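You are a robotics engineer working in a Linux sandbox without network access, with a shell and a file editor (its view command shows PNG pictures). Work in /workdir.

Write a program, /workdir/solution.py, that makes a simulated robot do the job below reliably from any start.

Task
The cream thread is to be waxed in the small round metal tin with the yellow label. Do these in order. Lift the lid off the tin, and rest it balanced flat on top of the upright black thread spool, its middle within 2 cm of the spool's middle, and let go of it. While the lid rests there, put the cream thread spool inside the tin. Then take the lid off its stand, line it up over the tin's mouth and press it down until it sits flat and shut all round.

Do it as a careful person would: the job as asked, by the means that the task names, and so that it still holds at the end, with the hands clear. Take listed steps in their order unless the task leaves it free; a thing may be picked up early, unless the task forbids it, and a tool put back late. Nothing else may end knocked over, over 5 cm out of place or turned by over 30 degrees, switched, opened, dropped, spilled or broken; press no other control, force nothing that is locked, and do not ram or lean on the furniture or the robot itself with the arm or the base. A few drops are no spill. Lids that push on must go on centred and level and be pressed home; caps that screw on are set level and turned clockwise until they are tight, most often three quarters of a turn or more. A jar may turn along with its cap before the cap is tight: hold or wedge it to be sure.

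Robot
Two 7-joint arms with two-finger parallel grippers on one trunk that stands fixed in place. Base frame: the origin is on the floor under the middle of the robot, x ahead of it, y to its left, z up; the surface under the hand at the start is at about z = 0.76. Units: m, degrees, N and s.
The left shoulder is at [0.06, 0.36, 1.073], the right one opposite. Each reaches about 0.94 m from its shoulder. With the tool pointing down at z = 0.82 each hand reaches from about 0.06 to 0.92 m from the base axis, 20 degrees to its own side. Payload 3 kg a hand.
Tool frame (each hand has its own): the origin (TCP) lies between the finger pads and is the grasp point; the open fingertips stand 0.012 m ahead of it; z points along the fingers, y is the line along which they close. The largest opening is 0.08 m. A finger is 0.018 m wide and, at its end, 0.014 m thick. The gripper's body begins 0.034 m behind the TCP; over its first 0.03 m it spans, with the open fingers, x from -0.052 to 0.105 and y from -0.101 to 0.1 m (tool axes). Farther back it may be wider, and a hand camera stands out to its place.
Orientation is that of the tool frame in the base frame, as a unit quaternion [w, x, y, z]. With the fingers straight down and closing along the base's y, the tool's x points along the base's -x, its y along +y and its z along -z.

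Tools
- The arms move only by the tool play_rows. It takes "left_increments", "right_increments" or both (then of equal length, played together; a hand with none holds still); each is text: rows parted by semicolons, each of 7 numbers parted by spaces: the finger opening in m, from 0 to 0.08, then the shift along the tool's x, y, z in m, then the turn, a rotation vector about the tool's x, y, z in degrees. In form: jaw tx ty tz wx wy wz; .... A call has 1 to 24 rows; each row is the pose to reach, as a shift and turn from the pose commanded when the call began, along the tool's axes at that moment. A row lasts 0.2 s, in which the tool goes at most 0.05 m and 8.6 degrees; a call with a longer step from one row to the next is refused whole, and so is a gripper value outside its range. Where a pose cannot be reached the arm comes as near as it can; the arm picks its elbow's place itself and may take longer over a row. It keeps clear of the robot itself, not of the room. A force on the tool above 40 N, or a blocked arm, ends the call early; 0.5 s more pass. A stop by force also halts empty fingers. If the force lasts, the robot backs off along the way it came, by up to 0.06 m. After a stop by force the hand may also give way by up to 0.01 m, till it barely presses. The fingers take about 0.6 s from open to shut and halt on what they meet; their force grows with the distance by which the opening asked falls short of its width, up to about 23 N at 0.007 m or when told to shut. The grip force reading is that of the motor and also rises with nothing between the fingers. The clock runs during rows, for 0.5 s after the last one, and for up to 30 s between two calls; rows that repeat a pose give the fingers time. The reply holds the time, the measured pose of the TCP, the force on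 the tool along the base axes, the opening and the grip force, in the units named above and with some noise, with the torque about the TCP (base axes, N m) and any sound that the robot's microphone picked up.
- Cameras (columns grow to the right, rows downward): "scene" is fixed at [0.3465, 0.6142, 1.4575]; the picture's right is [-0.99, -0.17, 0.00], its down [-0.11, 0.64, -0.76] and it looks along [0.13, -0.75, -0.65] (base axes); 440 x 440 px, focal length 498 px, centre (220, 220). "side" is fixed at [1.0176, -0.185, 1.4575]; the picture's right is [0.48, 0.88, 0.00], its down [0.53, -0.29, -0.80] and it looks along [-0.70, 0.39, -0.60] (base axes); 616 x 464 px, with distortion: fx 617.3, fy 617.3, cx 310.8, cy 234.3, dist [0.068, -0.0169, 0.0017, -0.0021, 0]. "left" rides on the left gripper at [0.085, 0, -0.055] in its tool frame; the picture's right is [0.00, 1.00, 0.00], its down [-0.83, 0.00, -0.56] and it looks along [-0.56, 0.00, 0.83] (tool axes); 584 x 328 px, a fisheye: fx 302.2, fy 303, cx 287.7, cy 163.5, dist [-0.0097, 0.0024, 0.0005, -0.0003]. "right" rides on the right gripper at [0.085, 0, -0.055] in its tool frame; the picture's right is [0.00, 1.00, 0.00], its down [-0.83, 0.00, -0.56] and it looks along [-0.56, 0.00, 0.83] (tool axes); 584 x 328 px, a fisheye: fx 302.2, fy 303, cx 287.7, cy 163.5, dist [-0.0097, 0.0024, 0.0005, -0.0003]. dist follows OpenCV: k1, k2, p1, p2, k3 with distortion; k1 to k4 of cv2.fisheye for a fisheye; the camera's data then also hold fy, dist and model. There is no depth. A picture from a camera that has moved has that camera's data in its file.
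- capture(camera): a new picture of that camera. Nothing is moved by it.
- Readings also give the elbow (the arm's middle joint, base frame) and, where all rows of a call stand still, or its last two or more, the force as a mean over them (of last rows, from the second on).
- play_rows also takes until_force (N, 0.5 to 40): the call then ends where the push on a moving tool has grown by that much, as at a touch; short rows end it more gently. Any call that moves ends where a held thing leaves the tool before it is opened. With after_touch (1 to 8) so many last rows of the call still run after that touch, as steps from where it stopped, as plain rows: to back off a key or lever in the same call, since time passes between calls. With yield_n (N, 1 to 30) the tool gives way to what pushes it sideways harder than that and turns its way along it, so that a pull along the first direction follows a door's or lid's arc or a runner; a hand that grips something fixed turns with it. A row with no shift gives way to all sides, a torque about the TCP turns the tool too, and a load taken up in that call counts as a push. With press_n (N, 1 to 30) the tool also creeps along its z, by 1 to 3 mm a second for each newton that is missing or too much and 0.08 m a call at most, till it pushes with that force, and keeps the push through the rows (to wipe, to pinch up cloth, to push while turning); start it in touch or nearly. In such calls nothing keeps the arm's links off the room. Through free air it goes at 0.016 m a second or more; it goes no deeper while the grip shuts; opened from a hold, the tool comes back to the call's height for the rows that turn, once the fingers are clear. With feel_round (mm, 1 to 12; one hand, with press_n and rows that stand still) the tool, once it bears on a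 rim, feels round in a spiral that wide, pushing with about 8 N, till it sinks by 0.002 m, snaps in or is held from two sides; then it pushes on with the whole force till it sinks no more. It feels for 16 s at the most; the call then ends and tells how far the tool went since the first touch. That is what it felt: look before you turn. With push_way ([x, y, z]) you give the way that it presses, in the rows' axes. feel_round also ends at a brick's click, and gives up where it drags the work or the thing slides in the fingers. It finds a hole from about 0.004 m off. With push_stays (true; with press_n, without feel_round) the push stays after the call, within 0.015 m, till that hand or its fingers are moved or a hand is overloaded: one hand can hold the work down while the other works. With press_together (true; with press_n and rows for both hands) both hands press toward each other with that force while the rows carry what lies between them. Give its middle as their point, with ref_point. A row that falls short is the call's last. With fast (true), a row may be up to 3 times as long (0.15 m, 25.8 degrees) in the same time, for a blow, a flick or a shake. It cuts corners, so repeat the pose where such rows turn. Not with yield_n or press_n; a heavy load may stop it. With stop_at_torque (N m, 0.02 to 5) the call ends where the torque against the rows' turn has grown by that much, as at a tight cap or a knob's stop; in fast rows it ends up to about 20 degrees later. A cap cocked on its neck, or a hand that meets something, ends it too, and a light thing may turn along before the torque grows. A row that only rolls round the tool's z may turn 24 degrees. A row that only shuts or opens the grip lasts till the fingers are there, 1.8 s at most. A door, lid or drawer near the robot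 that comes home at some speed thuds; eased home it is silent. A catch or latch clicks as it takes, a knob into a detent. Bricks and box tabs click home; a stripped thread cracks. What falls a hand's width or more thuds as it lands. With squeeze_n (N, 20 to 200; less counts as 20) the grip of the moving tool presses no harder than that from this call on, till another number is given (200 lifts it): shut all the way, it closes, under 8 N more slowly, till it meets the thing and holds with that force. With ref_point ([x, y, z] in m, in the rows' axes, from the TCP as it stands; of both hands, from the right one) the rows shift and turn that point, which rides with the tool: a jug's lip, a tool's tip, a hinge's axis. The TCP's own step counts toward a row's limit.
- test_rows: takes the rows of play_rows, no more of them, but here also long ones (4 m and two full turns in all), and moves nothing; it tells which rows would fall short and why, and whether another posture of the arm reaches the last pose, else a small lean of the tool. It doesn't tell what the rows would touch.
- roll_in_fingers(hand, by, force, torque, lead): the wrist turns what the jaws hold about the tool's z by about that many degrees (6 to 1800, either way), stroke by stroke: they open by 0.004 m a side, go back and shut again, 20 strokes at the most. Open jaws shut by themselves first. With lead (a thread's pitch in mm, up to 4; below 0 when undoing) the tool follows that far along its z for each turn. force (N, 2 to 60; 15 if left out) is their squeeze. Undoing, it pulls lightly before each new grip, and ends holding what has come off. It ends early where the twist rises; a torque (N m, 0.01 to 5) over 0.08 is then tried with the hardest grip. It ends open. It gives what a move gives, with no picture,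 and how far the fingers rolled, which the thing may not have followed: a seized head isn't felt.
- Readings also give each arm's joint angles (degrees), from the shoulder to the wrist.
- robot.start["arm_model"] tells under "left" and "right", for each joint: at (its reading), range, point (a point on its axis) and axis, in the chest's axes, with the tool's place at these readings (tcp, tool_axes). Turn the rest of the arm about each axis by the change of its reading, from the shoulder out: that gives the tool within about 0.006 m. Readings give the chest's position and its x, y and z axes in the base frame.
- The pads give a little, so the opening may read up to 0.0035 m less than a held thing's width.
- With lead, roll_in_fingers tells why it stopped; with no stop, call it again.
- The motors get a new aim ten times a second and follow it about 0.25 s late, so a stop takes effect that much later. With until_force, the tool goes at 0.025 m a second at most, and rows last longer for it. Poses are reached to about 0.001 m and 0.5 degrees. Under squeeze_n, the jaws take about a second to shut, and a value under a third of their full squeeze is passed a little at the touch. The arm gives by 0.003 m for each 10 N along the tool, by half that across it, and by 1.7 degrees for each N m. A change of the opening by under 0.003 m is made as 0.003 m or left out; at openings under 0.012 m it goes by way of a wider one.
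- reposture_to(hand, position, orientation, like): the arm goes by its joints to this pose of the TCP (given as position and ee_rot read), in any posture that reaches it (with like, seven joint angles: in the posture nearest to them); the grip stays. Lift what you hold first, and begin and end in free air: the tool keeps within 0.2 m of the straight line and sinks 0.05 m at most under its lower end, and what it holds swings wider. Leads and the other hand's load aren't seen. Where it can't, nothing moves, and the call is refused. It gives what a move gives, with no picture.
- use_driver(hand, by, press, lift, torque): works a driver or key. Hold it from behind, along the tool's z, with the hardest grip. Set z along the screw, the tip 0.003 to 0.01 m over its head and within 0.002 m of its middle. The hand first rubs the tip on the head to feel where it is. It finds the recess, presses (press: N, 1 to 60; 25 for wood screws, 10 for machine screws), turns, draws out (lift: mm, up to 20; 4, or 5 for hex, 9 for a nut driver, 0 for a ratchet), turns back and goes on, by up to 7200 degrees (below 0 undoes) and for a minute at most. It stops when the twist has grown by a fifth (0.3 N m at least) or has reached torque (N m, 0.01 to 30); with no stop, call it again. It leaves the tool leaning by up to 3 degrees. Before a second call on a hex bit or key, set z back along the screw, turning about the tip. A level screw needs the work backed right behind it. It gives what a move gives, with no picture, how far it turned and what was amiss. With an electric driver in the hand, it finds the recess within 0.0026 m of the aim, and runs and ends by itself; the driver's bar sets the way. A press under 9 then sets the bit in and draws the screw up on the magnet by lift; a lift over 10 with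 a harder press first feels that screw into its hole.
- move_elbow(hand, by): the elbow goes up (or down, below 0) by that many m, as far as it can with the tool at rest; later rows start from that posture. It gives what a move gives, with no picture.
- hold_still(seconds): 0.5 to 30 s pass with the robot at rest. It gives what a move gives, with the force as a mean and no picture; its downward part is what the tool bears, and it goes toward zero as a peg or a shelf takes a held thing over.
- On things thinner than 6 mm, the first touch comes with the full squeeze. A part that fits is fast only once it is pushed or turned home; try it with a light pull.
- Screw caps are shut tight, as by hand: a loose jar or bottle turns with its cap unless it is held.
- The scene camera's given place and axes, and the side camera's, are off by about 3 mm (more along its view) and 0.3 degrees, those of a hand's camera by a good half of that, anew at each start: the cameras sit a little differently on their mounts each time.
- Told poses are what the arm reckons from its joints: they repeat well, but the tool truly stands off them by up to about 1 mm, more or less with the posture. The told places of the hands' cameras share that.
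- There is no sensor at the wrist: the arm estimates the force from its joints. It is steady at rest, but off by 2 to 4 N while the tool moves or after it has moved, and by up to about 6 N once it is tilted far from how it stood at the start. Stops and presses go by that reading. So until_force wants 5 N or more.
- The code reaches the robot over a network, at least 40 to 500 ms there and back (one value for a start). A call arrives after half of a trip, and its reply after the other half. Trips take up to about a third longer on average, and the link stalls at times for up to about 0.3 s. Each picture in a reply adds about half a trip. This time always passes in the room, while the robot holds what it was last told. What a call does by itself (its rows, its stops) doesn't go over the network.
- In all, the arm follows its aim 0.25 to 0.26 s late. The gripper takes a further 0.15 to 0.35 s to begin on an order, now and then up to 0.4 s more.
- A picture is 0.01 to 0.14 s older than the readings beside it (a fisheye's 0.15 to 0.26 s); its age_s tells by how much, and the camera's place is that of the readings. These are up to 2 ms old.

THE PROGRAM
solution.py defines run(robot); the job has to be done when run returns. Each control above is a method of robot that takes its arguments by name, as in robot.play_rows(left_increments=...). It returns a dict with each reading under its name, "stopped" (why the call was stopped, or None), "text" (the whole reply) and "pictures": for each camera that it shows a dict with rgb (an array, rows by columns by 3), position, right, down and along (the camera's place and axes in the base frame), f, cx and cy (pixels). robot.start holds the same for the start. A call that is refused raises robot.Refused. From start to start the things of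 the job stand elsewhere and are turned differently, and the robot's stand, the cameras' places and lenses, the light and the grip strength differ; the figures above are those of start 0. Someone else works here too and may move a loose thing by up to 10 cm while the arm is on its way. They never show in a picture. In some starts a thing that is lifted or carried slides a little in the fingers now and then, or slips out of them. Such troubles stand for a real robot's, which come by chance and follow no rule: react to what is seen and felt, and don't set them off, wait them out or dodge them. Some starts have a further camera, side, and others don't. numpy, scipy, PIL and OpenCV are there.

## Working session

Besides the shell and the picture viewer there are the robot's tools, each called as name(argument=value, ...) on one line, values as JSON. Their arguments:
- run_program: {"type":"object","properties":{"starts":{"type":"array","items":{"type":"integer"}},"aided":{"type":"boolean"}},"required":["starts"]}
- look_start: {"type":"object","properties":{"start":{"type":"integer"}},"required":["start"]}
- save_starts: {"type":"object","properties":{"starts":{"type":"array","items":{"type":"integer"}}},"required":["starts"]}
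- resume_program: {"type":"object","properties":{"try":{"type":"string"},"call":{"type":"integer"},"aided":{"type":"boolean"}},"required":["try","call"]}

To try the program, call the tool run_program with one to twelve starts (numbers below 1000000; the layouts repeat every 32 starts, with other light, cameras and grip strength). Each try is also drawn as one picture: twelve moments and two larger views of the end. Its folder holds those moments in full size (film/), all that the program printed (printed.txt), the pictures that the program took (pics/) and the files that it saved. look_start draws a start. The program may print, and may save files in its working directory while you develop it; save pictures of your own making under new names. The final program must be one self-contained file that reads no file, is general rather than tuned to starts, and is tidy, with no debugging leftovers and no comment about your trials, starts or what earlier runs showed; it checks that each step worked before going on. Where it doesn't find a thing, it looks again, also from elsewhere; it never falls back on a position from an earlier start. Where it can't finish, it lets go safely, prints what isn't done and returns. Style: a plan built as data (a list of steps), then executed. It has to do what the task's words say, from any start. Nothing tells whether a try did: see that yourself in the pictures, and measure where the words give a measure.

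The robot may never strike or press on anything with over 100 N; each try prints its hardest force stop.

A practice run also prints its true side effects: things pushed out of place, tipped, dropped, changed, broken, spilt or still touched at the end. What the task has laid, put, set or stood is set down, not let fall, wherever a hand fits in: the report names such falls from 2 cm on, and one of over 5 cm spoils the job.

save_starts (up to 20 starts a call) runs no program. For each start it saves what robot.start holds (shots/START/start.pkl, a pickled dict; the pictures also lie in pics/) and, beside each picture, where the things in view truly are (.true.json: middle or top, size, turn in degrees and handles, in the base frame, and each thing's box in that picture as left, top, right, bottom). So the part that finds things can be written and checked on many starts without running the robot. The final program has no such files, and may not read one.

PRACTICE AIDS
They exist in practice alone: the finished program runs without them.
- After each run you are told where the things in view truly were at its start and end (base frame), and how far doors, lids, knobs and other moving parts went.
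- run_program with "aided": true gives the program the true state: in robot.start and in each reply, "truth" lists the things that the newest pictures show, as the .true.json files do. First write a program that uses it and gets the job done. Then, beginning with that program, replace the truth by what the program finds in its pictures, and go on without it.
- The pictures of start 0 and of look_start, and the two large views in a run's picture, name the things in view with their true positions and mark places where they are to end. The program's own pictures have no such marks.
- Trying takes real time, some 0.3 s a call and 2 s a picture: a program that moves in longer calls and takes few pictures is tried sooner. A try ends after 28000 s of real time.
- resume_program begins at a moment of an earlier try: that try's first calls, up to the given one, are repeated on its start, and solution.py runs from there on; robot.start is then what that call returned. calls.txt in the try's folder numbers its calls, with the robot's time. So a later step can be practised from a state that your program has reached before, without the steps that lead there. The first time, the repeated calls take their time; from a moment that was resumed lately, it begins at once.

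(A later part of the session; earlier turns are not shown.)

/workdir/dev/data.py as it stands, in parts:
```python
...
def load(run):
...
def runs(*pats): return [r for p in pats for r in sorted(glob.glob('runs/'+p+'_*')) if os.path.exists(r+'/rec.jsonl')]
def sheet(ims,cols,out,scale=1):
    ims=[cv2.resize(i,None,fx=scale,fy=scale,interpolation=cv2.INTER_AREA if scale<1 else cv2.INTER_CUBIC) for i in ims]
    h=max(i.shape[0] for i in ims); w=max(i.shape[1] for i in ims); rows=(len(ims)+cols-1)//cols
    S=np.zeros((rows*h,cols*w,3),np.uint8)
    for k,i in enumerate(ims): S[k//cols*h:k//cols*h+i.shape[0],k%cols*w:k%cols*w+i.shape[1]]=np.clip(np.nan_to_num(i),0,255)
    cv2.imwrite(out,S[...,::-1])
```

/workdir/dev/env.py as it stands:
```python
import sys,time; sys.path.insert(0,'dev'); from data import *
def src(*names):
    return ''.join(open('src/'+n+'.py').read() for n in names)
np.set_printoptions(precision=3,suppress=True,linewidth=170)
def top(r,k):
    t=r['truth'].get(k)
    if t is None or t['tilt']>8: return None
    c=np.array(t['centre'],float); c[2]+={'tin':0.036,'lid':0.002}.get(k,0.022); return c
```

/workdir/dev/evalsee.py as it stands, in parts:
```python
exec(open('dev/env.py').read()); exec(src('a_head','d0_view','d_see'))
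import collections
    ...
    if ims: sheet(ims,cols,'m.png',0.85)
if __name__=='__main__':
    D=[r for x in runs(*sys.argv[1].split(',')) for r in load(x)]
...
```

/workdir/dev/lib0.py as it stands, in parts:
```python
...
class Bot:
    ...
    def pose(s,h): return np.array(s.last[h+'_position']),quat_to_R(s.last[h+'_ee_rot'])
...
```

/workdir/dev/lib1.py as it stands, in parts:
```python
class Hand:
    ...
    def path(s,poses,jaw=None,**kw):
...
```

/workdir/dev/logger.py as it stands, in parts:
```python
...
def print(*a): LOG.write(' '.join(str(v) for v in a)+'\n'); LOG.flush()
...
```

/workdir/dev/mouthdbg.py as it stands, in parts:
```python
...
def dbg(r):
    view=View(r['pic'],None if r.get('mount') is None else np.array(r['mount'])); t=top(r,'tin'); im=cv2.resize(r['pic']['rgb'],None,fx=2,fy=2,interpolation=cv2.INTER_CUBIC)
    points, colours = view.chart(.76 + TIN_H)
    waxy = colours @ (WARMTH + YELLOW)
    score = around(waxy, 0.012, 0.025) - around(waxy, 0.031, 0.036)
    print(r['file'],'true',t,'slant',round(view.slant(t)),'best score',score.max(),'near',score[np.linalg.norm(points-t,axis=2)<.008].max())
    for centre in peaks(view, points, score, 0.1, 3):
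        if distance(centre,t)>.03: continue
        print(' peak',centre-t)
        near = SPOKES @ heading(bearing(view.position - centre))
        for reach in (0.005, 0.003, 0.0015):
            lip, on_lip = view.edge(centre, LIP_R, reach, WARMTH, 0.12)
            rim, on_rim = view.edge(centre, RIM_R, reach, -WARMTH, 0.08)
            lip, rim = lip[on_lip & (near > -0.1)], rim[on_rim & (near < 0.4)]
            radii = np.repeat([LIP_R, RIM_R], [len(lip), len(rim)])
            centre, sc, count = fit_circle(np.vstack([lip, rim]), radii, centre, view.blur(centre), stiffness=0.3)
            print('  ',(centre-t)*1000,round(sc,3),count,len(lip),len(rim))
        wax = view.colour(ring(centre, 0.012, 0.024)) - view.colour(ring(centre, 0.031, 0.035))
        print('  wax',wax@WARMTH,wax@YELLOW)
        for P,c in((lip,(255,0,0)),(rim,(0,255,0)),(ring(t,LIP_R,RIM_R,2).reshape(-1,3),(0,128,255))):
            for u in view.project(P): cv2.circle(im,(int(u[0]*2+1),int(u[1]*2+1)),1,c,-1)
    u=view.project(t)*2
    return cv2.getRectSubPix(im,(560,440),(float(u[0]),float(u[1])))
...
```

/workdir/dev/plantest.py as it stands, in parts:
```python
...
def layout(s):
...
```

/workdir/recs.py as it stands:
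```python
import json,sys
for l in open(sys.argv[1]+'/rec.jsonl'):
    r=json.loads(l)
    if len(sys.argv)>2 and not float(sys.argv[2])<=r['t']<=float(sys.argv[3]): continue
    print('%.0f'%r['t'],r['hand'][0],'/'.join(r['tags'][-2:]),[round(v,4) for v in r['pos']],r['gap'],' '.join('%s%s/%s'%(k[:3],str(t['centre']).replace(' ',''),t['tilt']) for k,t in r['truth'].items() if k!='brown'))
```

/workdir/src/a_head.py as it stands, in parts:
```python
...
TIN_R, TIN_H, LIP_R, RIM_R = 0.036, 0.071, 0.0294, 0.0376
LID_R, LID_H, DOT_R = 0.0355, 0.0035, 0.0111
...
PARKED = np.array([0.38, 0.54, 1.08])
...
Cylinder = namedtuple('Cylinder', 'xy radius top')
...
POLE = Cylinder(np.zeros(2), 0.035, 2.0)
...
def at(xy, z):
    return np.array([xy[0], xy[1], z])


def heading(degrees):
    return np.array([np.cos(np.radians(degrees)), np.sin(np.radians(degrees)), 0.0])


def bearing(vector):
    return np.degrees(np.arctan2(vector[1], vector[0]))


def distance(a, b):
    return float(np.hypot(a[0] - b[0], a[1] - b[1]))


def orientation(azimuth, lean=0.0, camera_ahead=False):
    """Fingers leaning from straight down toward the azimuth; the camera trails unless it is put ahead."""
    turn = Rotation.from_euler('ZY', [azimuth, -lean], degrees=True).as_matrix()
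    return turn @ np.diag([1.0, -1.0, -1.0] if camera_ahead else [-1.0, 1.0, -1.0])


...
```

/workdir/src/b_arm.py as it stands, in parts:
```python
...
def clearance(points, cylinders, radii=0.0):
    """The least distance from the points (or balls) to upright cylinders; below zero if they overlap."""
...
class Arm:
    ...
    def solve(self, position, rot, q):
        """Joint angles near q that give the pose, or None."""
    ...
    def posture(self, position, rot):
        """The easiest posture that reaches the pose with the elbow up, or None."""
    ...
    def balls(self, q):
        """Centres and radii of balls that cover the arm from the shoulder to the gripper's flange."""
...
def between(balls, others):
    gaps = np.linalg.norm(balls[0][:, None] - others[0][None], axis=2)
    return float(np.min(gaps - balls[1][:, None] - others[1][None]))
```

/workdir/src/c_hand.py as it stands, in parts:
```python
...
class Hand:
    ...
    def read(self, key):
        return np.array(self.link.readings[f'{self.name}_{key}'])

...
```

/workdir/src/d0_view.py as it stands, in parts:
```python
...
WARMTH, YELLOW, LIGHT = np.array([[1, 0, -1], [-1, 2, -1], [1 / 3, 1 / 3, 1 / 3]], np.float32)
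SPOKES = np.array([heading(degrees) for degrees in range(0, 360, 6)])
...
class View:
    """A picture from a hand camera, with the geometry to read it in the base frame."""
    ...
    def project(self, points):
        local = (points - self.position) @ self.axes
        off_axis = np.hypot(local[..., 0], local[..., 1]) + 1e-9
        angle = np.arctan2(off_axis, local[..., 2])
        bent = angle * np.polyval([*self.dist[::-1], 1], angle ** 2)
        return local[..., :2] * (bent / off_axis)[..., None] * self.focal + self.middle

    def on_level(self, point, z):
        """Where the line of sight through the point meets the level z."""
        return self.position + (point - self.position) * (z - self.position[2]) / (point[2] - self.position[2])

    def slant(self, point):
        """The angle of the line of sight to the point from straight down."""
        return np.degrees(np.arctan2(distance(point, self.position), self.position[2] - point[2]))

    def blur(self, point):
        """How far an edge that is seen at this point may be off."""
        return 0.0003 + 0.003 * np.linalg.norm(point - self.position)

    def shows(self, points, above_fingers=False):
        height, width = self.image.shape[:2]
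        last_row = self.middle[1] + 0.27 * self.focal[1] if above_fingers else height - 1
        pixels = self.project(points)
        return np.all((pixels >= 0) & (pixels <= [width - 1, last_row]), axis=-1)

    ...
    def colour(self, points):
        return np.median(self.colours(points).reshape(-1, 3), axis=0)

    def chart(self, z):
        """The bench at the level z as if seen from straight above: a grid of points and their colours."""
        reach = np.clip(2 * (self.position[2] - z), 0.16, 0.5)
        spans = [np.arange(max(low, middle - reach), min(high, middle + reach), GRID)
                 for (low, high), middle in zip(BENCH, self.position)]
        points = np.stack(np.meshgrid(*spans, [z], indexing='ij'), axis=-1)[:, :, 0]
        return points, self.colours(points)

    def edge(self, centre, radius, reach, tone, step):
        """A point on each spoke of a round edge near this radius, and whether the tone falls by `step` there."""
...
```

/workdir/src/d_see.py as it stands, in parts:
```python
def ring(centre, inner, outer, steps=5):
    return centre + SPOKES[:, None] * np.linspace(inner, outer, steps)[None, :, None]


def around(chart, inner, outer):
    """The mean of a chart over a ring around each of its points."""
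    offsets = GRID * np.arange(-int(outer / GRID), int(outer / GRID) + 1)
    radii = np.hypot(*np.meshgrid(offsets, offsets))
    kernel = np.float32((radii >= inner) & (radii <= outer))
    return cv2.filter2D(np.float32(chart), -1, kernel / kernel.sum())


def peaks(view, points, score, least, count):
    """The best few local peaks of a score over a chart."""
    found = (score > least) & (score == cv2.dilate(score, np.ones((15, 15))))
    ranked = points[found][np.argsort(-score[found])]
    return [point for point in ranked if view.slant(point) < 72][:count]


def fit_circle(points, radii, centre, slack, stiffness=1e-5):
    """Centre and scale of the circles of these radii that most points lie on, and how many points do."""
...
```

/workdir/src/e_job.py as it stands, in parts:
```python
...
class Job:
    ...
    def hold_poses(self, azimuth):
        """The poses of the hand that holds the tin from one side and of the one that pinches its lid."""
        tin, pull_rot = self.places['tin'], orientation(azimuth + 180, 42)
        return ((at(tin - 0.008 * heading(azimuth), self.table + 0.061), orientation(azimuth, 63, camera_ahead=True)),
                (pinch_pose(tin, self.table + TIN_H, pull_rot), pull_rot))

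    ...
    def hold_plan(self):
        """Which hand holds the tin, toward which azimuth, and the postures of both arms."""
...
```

```bash
cd /workdir && cat > dev/holdtest.py <<'E'
import sys; sys.argv=sys.argv[:1]
exec(open('dev/plantest.py').read().split("if __name__")[0])
for s in range(20):
    job=layout(s); (h,p),az,qs=job.hold_plan(); pose=job.hold_poses(az)[0]
    up=at(pose[0]-0.05*heading(az),0.96); q=h.arm.solve(up,pose[1],qs[0])
    pk=p.arm.balls(p.arm.posture(PARKED*[1,p.side,1],orientation(0)))
    col=[Cylinder(p.arm.base[:2],.08,1.15)]
    print(s,h.name,az,[(round(between(b,pk),3),round(clearance(b[0],col,b[1]),3),round(clearance(b[0],[POLE],b[1]),3),round(np.degrees(x[3]))) for x in (qs[0],q) if x is not None for b in [h.arm.balls(x)]])
E
OMP_NUM_THREADS=1 python dev/holdtest.py;  echo "--- 6"; sed -n '/done: put/,/caught/p' runs/030_start6/log.txt | grep -v look_for | cut -c1-150; echo "--- 15"; sed -n '/done: put/,/done: lay/p' runs/030_start15/log.txt | grep -v look_for | cut -c1-150; echo "--- 5"; sed -n '/done: rest/,/done: put/p' runs/030_start5/log.txt | grep -v look_for | cut -c1-150
```

```text
0 right 0 [(0.261, 0.246, 0.125, 133), (0.217, 0.227, 0.092, 144)]
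1 left 0 [(0.077, 0.039, 0.04, 107), (0.009, 0.019, 0.023, 115)]
2 right 105 [(0.525, 0.507, 0.24, 145)]
3 left 15 [(0.171, 0.149, 0.079, 133), (0.115, 0.125, 0.034, 139)]
4 right 0 [(0.26, 0.245, 0.119, 137), (0.219, 0.229, 0.07, 147)]
5 left -15 [(0.186, 0.191, 0.098, 128), (0.194, 0.204, 0.061, 140)]
6 right -15 [(0.152, 0.128, 0.08, 124), (0.086, 0.096, 0.053, 130)]
7 left -15 [(0.217, 0.222, 0.115, 131), (0.229, 0.239, 0.076, 144)]
8 left 15 [(0.182, 0.164, 0.064, 137), (0.132, 0.143, 0.028, 143)]
9 right -15 [(0.214, 0.196, 0.114, 133), (0.155, 0.165, 0.084, 141)]
10 right -30 [(0.19, 0.17, 0.034, 143), (0.13, 0.142, -0.021, 145)]
11 left 15 [(0.152, 0.128, 0.066, 130), (0.094, 0.104, 0.027, 135)]
12 left 30 [(0.145, 0.12, 0.023, 136), (0.081, 0.093, -0.025, 136)]
13 left 15 [(0.097, 0.073, 0.021, 125), (0.047, 0.058, -0.017, 128)]
14 left -15 [(0.218, 0.223, 0.116, 131), (0.23, 0.24, 0.077, 144)]
15 right 75 [(0.529, 0.55, 0.24, 114), (0.528, 0.55, 0.24, 123)]
16 right 75 [(0.525, 0.549, 0.24, 134), (0.516, 0.55, 0.24, 142)]
17 left -30 [(0.145, 0.148, 0.072, 129), (0.173, 0.184, 0.026, 142)]
18 left 0 [(0.194, 0.182, 0.094, 129), (0.155, 0.165, 0.067, 139)]
19 right 75 [(0.521, 0.541, 0.24, 101), (0.521, 0.547, 0.24, 112)]
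--- 6
done: put the cream spool in the tin
    reach ('right', [((0, 0), 7), ((0, 0), 5)], 't=199')
    sight r lid [0.37   0.2611 0.8065] err [-0.   1.1]
    sight r lid [0.3701 0.2614 0.8065] err [0.1 1.4]
    set_jaw ((0.0,), 0.0697, ['pop'])
    held: grip [-0.1977  0.      4.6537] seen [-0.1153  1.2957  4.6537] true (array([ 0.2, -0.3,  4.1]), 0)
    sight r tin [0.4124 0.0746 0.831 ] err [0.4 1.6]
    set_jaw ((0.08,), 0.0796, ['pop'])
    sight r lid [0.4121 0.0747 0.8366] err [0.1 1.7]
done: lay the lid on the tin
    sight r lid [0.4119 0.075  0.8366] err [-0.1  2. ]
    sight r lid [0.4121 0.0748 0.8366] err [0.1 1.8]
    press [(0.8472, 17.8)] ['pop', 'snap']
    touch 0.8375
    touch 0.8355
    touch 0.8354
press the lid shut: the lid has caught without going home
--- 15
done: put the cream spool in the tin
    reach ('left', [((0, 14), 3), ((0, 14), 6)], 't=217')
    sight l lid [0.8059 0.2752 0.8064] err [-0.1 -0.8]
lay the lid on the tin: the lid is no longer where it was
    reach ('left', [((0, 14), 3), ((0, 14), 6)], 't=255')
    sight l lid [0.8058 0.2752 0.8064] err [-0.2 -0.8]
    sight l lid [0.8059 0.2754 0.8064] err [-0.1 -0.6]
    set_jaw ((0.0,), 0.0695, ['pop'])
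    held: grip [ 4.9688 -0.      5.9754] seen [4.7465 0.3987 6.0308] true (array([ 4.9, -0.1,  6. ]), 0)
    sight l tin [ 0.6575 -0.1778  0.8309] err [-0.5  0.2]
    set_jaw ((0.08,), 0.0799, ['pop'])
    sight l lid [ 0.6582 -0.1779  0.8365] err [0.2 0.1]
done: lay the lid on the tin
--- 5
done: rest the lid on the black spool
    reach ('left', [((30, 0), 10), ((0, 0), 6)], 't=136')
    sight l cream [ 0.4077 -0.2388  0.8033] err [-1.3  0.2]
    sight l cream [ 0.408  -0.2388  0.8033] err [-1.   0.2]
    set_jaw ((0.0,), 0.0, ['pop'])
put the cream spool in the tin: the cream spool is not in the grip
    reach ('left', [((30, 0), 10), ((0, 0), 6)], 't=155')
put the cream spool in the tin: the cream has moved
    reach ('left', [((0, 0), 7), ((0, 0), 5)], 't=160')
    sight l cream [ 0.4566 -0.2527  0.8033] err [-1.4 -0.7]
    sight l cream [ 0.4568 -0.2523  0.8033] err [-1.2 -0.3]
    set_jaw ((0.0,), 0.0271, ['pop'])
    sight l tin [ 0.4179 -0.1036  0.8313] err [-1.1  0.4]
    set_jaw ((0.031,), 0.0312, ['pop'])
    set_jaw ((0.0,), 0.0, ['pop'])
    touch 0.8074
done: put the cream spool in the tin
```

```bash
cd /workdir && python recs.py runs/030_start6 60 330 | sed 's/ bla.*//' | awk '{k=$(NF-1) $NF; if (k!=p) print; p=k}' | cut -c1-150; OMP_NUM_THREADS=1 python dev/evalsee.py 029,030 | cut -c1-150
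```

```text
67 r g/loosen_lid [0.3558, 0.087, 0.9602] 0.08 tin[0.412,0.071,0.795]/0 lid[0.412,0.071,0.833]/0
120 r take_lid/rest_lid [0.4089, 0.0723, 0.9497] 0.08 tin[0.412,0.072,0.795]/0 lid[0.412,0.072,0.835]/0
133 r g/rest_lid [0.4052, 0.2597, 0.8625] 0.0695 tin[0.412,0.074,0.795]/0 lid[0.405,0.26,0.854]/0
145 r g/rest_lid [0.355, 0.2603, 0.8819] 0.08 tin[0.412,0.074,0.795]/0 lid[0.37,0.26,0.805]/0
210 r take_lid/lay_lid [0.3709, 0.2618, 0.9503] 0.08 tin[0.412,0.073,0.795]/0 lid[0.37,0.26,0.805]/0
224 r g/lay_lid [0.4412, 0.0773, 0.8811] 0.0697 tin[0.412,0.073,0.795]/0 lid[0.441,0.077,0.875]/0
233 r g/lay_lid [0.4199, 0.0745, 0.8811] 0.0796 tin[0.412,0.073,0.795]/0 lid[0.412,0.073,0.835]/0
262 r take_lid/lay_lid [0.4121, 0.0756, 0.9506] 0.0 tin[0.412,0.073,0.795]/0 lid[0.412,0.073,0.833]/0
326 r take_lid/lay_lid [0.4096, 0.0751, 0.9503] 0.08 tin[0.412,0.075,0.795]/0 lid[0.413,0.074,0.835]/0
time 0.1862911526973431 0.31186747550964355
lid 384 mean [-0.708 -0.039 -0.041] sd [1.25  1.371 0.581] max [5.677 5.046 1.6  ]
tin 382 mean [-0.594  0.004 -0.   ] sd [1.447 1.443 0.   ] max [5.677 5.046 0.   ]
black 143 mean [-0.899 -1.783  0.   ] sd [1.44  2.027 0.   ] max [5.473 6.478 0.   ]
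brown 111 mean [0.394 0.428 0.   ] sd [1.302 2.338 0.   ] max [3.8 6.4 0. ]
cream 229 mean [-0.822 -0.082  0.   ] sd [1.555 1.662 0.   ] max [5.398 6.224 0.   ]
Counter({'miss tin': 7, 'miss cream': 4, 'miss lid': 3, 'FALSE lid': 1, 'miss black': 1})
0 runs/029_start17/pics/199_right.png miss tin [ 0.359 -0.148  0.831] []
1 runs/030_start0/pics/038_left.png miss cream [ 0.457 -0.058  0.803] []
2 runs/030_start0/pics/117_right.png miss cream [ 0.457 -0.058  0.803] []
3 runs/030_start0/pics/142_right.png miss tin [0.462 0.018 0.831] []
4 runs/030_start0/pics/153_right.png miss tin [0.462 0.018 0.831] []
5 runs/030_start0/pics/163_left.png miss tin [0.462 0.018 0.831] []
6 runs/030_start0/pics/186_right.png miss tin [0.462 0.019 0.831] []
7 runs/030_start0/pics/189_right.png miss tin [0.462 0.019 0.831] []
8 runs/030_start10/pics/011_left.png miss cream [ 0.397 -0.01   0.803] []
9 runs/030_start12/pics/011_left.png miss cream [0.441 0.039 0.803] []
10 runs/030_start15/pics/203_left.png miss lid [0.806 0.276 0.807] []
11 runs/030_start15/pics/207_left.png miss lid [0.806 0.276 0.807] []
```

View /workdir/m.png

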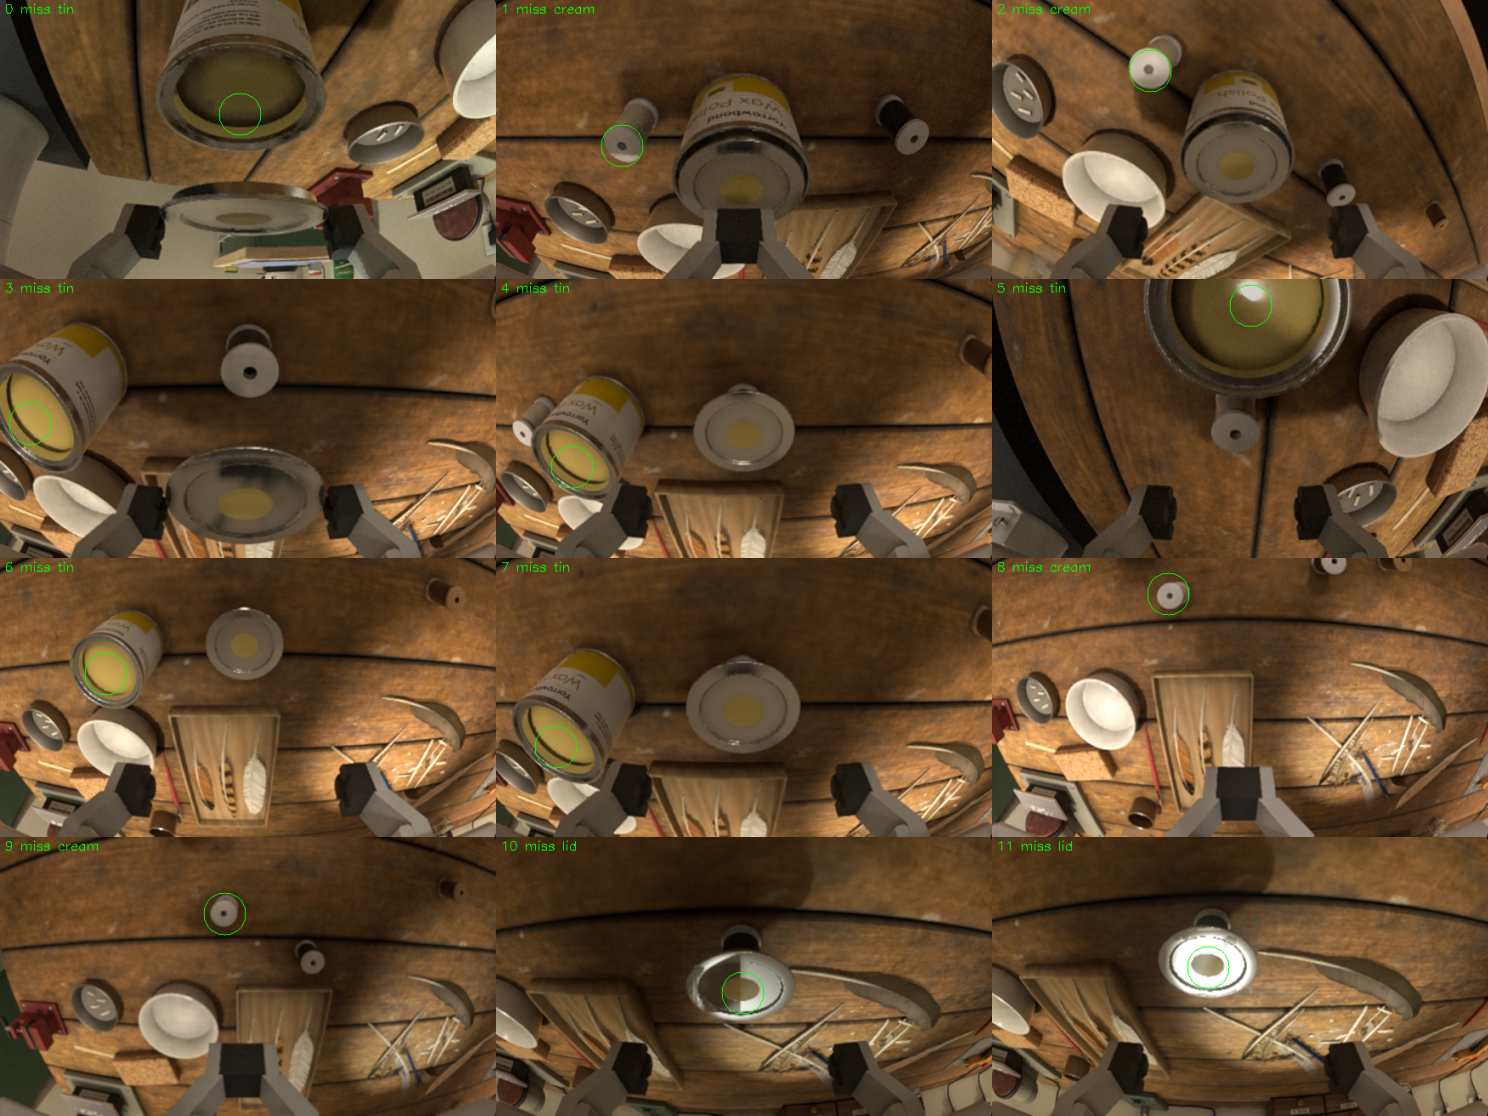

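```bash
cd /workdir && cat > dev/mouthfit.py <<'E'
exec(open('dev/env.py').read()); exec(src('a_head','d0_view','d_see'))
D=[r for x in runs(*sys.argv[1].split(',')) for r in load(x) if r['mount'] is not None]
S=[]
for r in D:
    t=top(r,'tin'); l=r['truth'].get('lid')
    if t is None or (l and distance(l['centre'],t)<.05 and not r['carry']): continue
    v=View(r['pic'],np.array(r['mount']))
    if not v.shows(ring(t,RIM_R,RIM_R,1),True).all() or np.linalg.norm(t-v.position)>.25: continue
    c=t.copy(); near = SPOKES @ heading(bearing(v.position - c))
    for reach in (0.004,0.003):
        lip, on_lip = v.edge(c, LIP_R, reach, WARMTH, 0.12)
        rim, on_rim = v.edge(c, RIM_R, reach, -WARMTH, 0.08)
        lip, rim = lip[on_lip & (near > -0.1)], rim[on_rim & (near < 0.4)]
        c,_,n=fit_circle(np.vstack([lip, rim]),np.repeat([LIP_R, RIM_R], [len(lip), len(rim)]),c,v.blur(c),.3)
    S.append((v,t,lip,rim,r))
print(len(S),sorted(round(v.slant(t)) for v,t,*_ in S))
def lv(v,P,z): return v.position+(P-v.position)*((z-v.position[2])/(P[:,2]-v.position[2]))[:,None]
def res(x,parts=False):
    lr,lz,rr,rz=x[:4]/1000; out=[]
    for k,(v,t,lip,rim,r) in enumerate(S):
        d=x[4+3*k:7+3*k]/1000; c=t+d
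        a=np.hypot(*(lv(v,lip,c[2]+lz)-c)[:,:2].T)-lr; b=np.hypot(*(lv(v,rim,c[2]+rz)-c)[:,:2].T)-rr
        out.append((a,b,d) if parts else np.r_[np.arctan(a/.0005)*1.0,np.arctan(b/.0005)*1.0,d/.001*2])
    return out if parts else np.concatenate(out)
x=least_squares(res,np.r_[29.4,-1.5,37.6,0,np.zeros(3*len(S))]).x
print('lipR lipz rimR rimz',x[:4]); P=res(x,True); d=np.array([p[2] for p in P])*1000; print('centre mean',d.mean(0),'sd',d.std(0))
print('mad lip',np.median(np.abs(np.concatenate([p[0] for p in P])))*1000,'rim',np.median(np.abs(np.concatenate([p[1] for p in P])))*1000)
E
OMP_NUM_THREADS=1 python dev/mouthfit.py 029,030
cat > dev/dotdbg.py <<'E'
exec(open('dev/env.py').read()); exec(src('a_head','d0_view','d_see'))
def dbg(r):
    view=View(r['pic'],None if r.get('mount') is None else np.array(r['mount'])); t=top(r,'lid'); im=cv2.resize(r['pic']['rgb'],None,fx=4,fy=4,interpolation=cv2.INTER_CUBIC)
    points, colours = view.chart(.813)
    waxy = colours @ (WARMTH + YELLOW)
    score = around(waxy, 0, 0.007) - around(waxy, 0.015, 0.023)
    tt=view.on_level(t,.813)
    print(r['file'],'slant',round(view.slant(t)),'best score',score.max(),'near',score[np.linalg.norm(points-tt,axis=2)<.005].max(),[round(distance(p,tt),3) for p in peaks(view,points,score,.3,5)])
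    centre=t
    for reach in (0.006, 0.005, 0.002):
        points, sharp = view.edge(centre, DOT_R, reach, WARMTH + YELLOW, 0.15)
        centre, scale, count = fit_circle(points[sharp], DOT_R, centre, view.blur(centre)); print('  ',sharp.sum(),round(scale,3),count)
        centre = view.position + (centre - view.position) / scale
    contrast = view.colour(ring(centre, 0, 0.007)) - view.colours(ring(centre, 0.014, 0.028))
    print('  err',(centre-t)*1000,np.percentile(contrast @ WARMTH, [8,50, 92]),np.median(contrast @ YELLOW),np.exp(view.colour(ring(centre, 0, 0.007))))
    for u in view.project(points[sharp]): cv2.circle(im,(int(u[0]*4+2),int(u[1]*4+2)),1,(255,0,0),-1)
    u=view.project(t)*4
    return cv2.getRectSubPix(im,(480,360),(float(u[0]),float(u[1])))
if __name__=='__main__':
    D=[r for a in sys.argv[1:] for r in load('runs/'+a.split(':')[0]) if os.path.basename(r['file']).split('_')[0] in a.split(':')[1].split(',')]
    sheet([dbg(r) for r in D],3,'m.png',1)
E
OMP_NUM_THREADS=1 python dev/evalsee.py 030 lid | tail -4 | cut -c1-150
```

```text
41 [25, 25, 25, 25, 25, 26, 26, 26, 26, 27, 27, 27, 27, 27, 27, 27, 27, 27, 27, 27, 28, 28, 28, 28, 28, 28, 28, 28, 29, 29, 36, 36, 36, 36, 37, 41, 41, 41, 41, 46, 53]
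lipR lipz rimR rimz [29.303 -1.765 36.783  1.571]
centre mean [ 0.117 -0.067 -0.   ] sd [0.538 0.782 0.459]
mad lip 0.13051088893038626 rim 0.13143994533784675
0 runs/030_start15/pics/203_left.png miss lid [0.806 0.276 0.807] []
1 runs/030_start15/pics/207_left.png miss lid [0.806 0.276 0.807] []
2 runs/030_start15/pics/211_left.png miss lid [0.806 0.276 0.807] []
3 runs/030_start4/pics/006_left.png FALSE lid [0.462 0.004 0.806] []
```

```bash
cd /workdir && python dev/dotdbg.py 030_start15:203,207,211 030_start4:006
```

```text
runs/030_start15/pics/203_left.png slant 51 best score 0.9331815 near 0.91933966 [0.006, 0.186, 0.047, 0.045, 0.063]
   60 0.992 58
   60 0.997 58
   60 1.001 58
  err [ 0.311 -0.721 -0.899] [0.041 0.486 0.607] 0.26000714 [107.226  91.774  55.393]
runs/030_start15/pics/207_left.png slant 46 best score 0.60447156 near 0.5032347 [0.142, 0.072, 0.003, 0.19, 0.174]
   48 0.96 48
   46 1.0 46
   46 1.0 46
  err [ 4.517 -1.399 -4.809] [0.153 0.276 0.278] 0.14840102 [165.87  155.591 125.643]
runs/030_start15/pics/211_left.png slant 47 best score 0.7621932 near 0.7621932 [0.003, 0.199, 0.15, 0.047, 0.051]
   60 0.983 60
   60 0.999 60
   60 1.0 60
  err [ 1.472 -0.314 -2.164] [0.302 0.456 0.558] 0.24972868 [126.557 107.823  65.096]
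runs/030_start4/pics/006_left.png slant 42 best score 2.8010755 near 1.0400984 [0.074, 0.002, 0.358, 0.387, 0.264]
   60 0.941 54
   60 0.998 54
   60 1.0 54
  err [ 11.185  -3.817 -15.731] [0.499 0.545 0.79 ] 0.38227153 [110.742  89.679  42.588]
```

View /workdir/m.png

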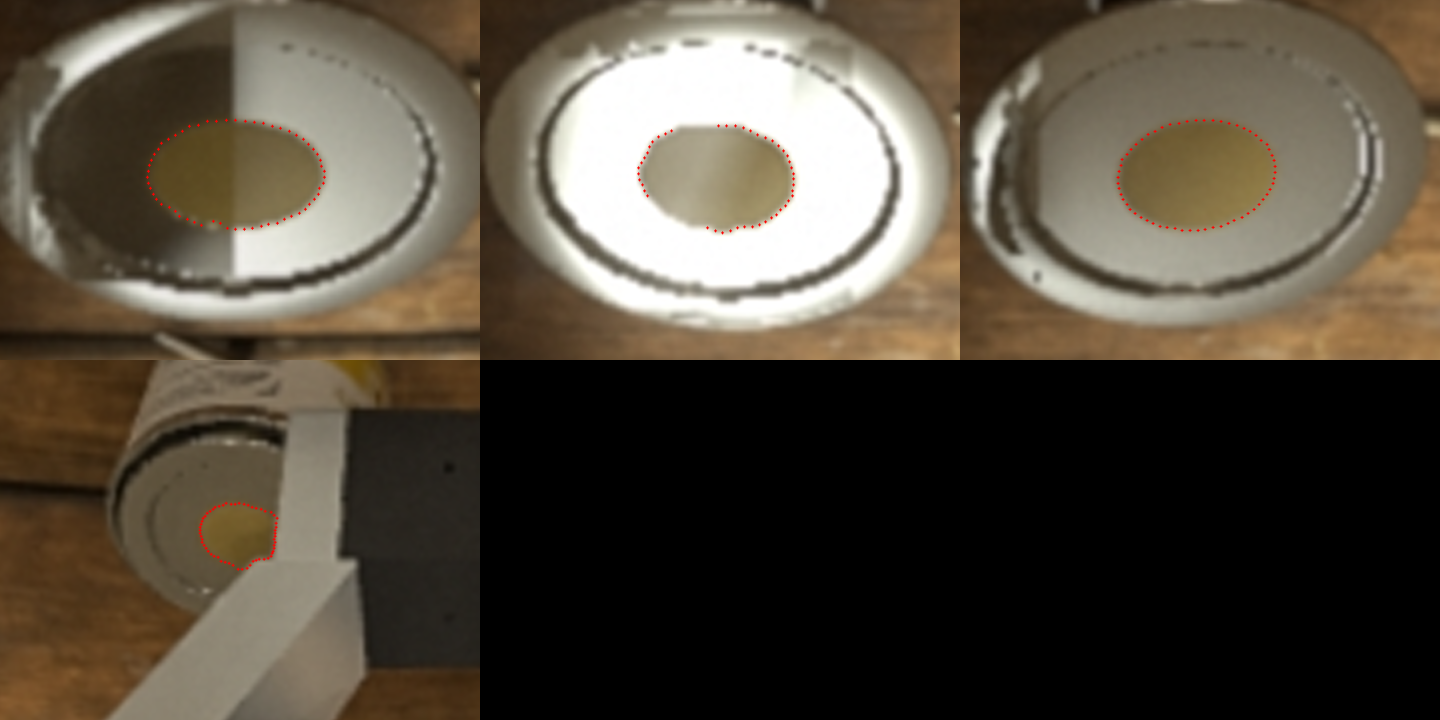

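```bash
cd /workdir && python - <<'E'
exec(open('dev/env.py').read()); exec(src('a_head','d0_view','d_see'))
D=load('runs/030_start19'); ims=[]
for r in D:
    c=r['truth'].get('cream')
    if c and c['tilt']>30 and len(ims)<8:
        v=View(r['pic'],None); u=v.project(np.array(c['centre']))
        if 10<u[0]<574 and 10<u[1]<318:
            print(r['file'],r['t'],c,round(v.slant(np.array(c['centre']))))
            ims.append(cv2.resize(cv2.getRectSubPix(r['pic']['rgb'],(120,120),(float(u[0]),float(u[1]))),None,fx=3,fy=3,interpolation=cv2.INTER_CUBIC))
sheet(ims,4,'m.png')
E
grep -B6 -A3 slipped runs/030_start19/log.txt | cut -c1-120; python recs.py runs/030_start19 170 200 | cut -c1-200
```

```text
runs/030_start19/pics/176_left.png 188.5 {'centre': [0.768, -0.162, 0.774], 'tilt': 90, 'yaw': -61.0, 'box': None, 'foot_top_z': [0.757, 0.791]} 57
runs/030_start19/pics/181_left.png 192.0 {'centre': [0.768, -0.162, 0.774], 'tilt': 90, 'yaw': -61.0, 'box': None, 'foot_top_z': [0.757, 0.791]} 50
runs/030_start19/pics/191_right.png 203.9 {'centre': [0.768, -0.162, 0.774], 'tilt': 90, 'yaw': -61.0, 'box': None, 'foot_top_z': [0.757, 0.791]} 54
runs/030_start19/pics/195_right.png 207.6 {'centre': [0.768, -0.162, 0.774], 'tilt': 90, 'yaw': -61.0, 'box': None, 'foot_top_z': [0.757, 0.791]} 43
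runs/030_start19/pics/201_left.png 214.7 {'centre': [0.768, -0.162, 0.774], 'tilt': 90, 'yaw': -61.0, 'box': None, 'foot_top_z': [0.757, 0.791]} 64
runs/030_start19/pics/205_left.png 219.8 {'centre': [0.768, -0.162, 0.774], 'tilt': 90, 'yaw': -61.0, 'box': None, 'foot_top_z': [0.757, 0.791]} 62
runs/030_start19/pics/211_right.png 226.5 {'centre': [0.768, -0.162, 0.774], 'tilt': 90, 'yaw': -61.0, 'box': None, 'foot_top_z': [0.757, 0.791]} 54
runs/030_start19/pics/215_right.png 230.0 {'centre': [0.768, -0.162, 0.774], 'tilt': 90, 'yaw': -61.0, 'box': None, 'foot_top_z': [0.757, 0.791]} 45
    look_for (('cream',), [])
    reach ('right', [((-60, 0), 26), ((0, 0), 7)], 't=153')
    sight r cream [ 0.8238 -0.1317  0.8032] err [ 0.8 -0.7]
    sight r cream [ 0.824  -0.132   0.8032] err [ 1. -1.]
    set_jaw ((0.0,), 0.0269, ['pop'])
    STOP go stopped in row 3 (right hand): the held thing left the tool; the commanded pose is now the measured one
put the cream spool in the tin: the cream has slipped out of the fingers
    look_for (('tin', 'black', 'lid'), [])
    look_for (('cream',), ['cream'])
    reach ('right', [((0, 0), 4)], 't=230')
184 l g/load_tin [0.3002, 0.06, 1.0005] 0.0 tin[0.705,-0.081,0.795]/0 lid[0.846,0.084,0.805]/0 bla[0.847,0.085,0.781]/0 cre[0.768,-0.162,0.774]/90
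188 l g/load_tin [0.4595, 0.0602, 1.0005] 0.0 tin[0.705,-0.081,0.795]/0 lid[0.846,0.084,0.805]/0 bla[0.847,0.085,0.781]/0 cre[0.768,-0.162,0.774]/90
192 l g/load_tin [0.6192, 0.0597, 1.0004] 0.0 tin[0.705,-0.081,0.795]/0 lid[0.846,0.084,0.805]/0 bla[0.847,0.085,0.781]/0 cre[0.768,-0.162,0.774]/90
199 r g/load_tin [0.3002, -0.0604, 1.0001] 0.0 tin[0.705,-0.081,0.795]/0 lid[0.846,0.084,0.805]/0 bla[0.847,0.085,0.781]/0 cre[0.768,-0.162,0.774]/90
```

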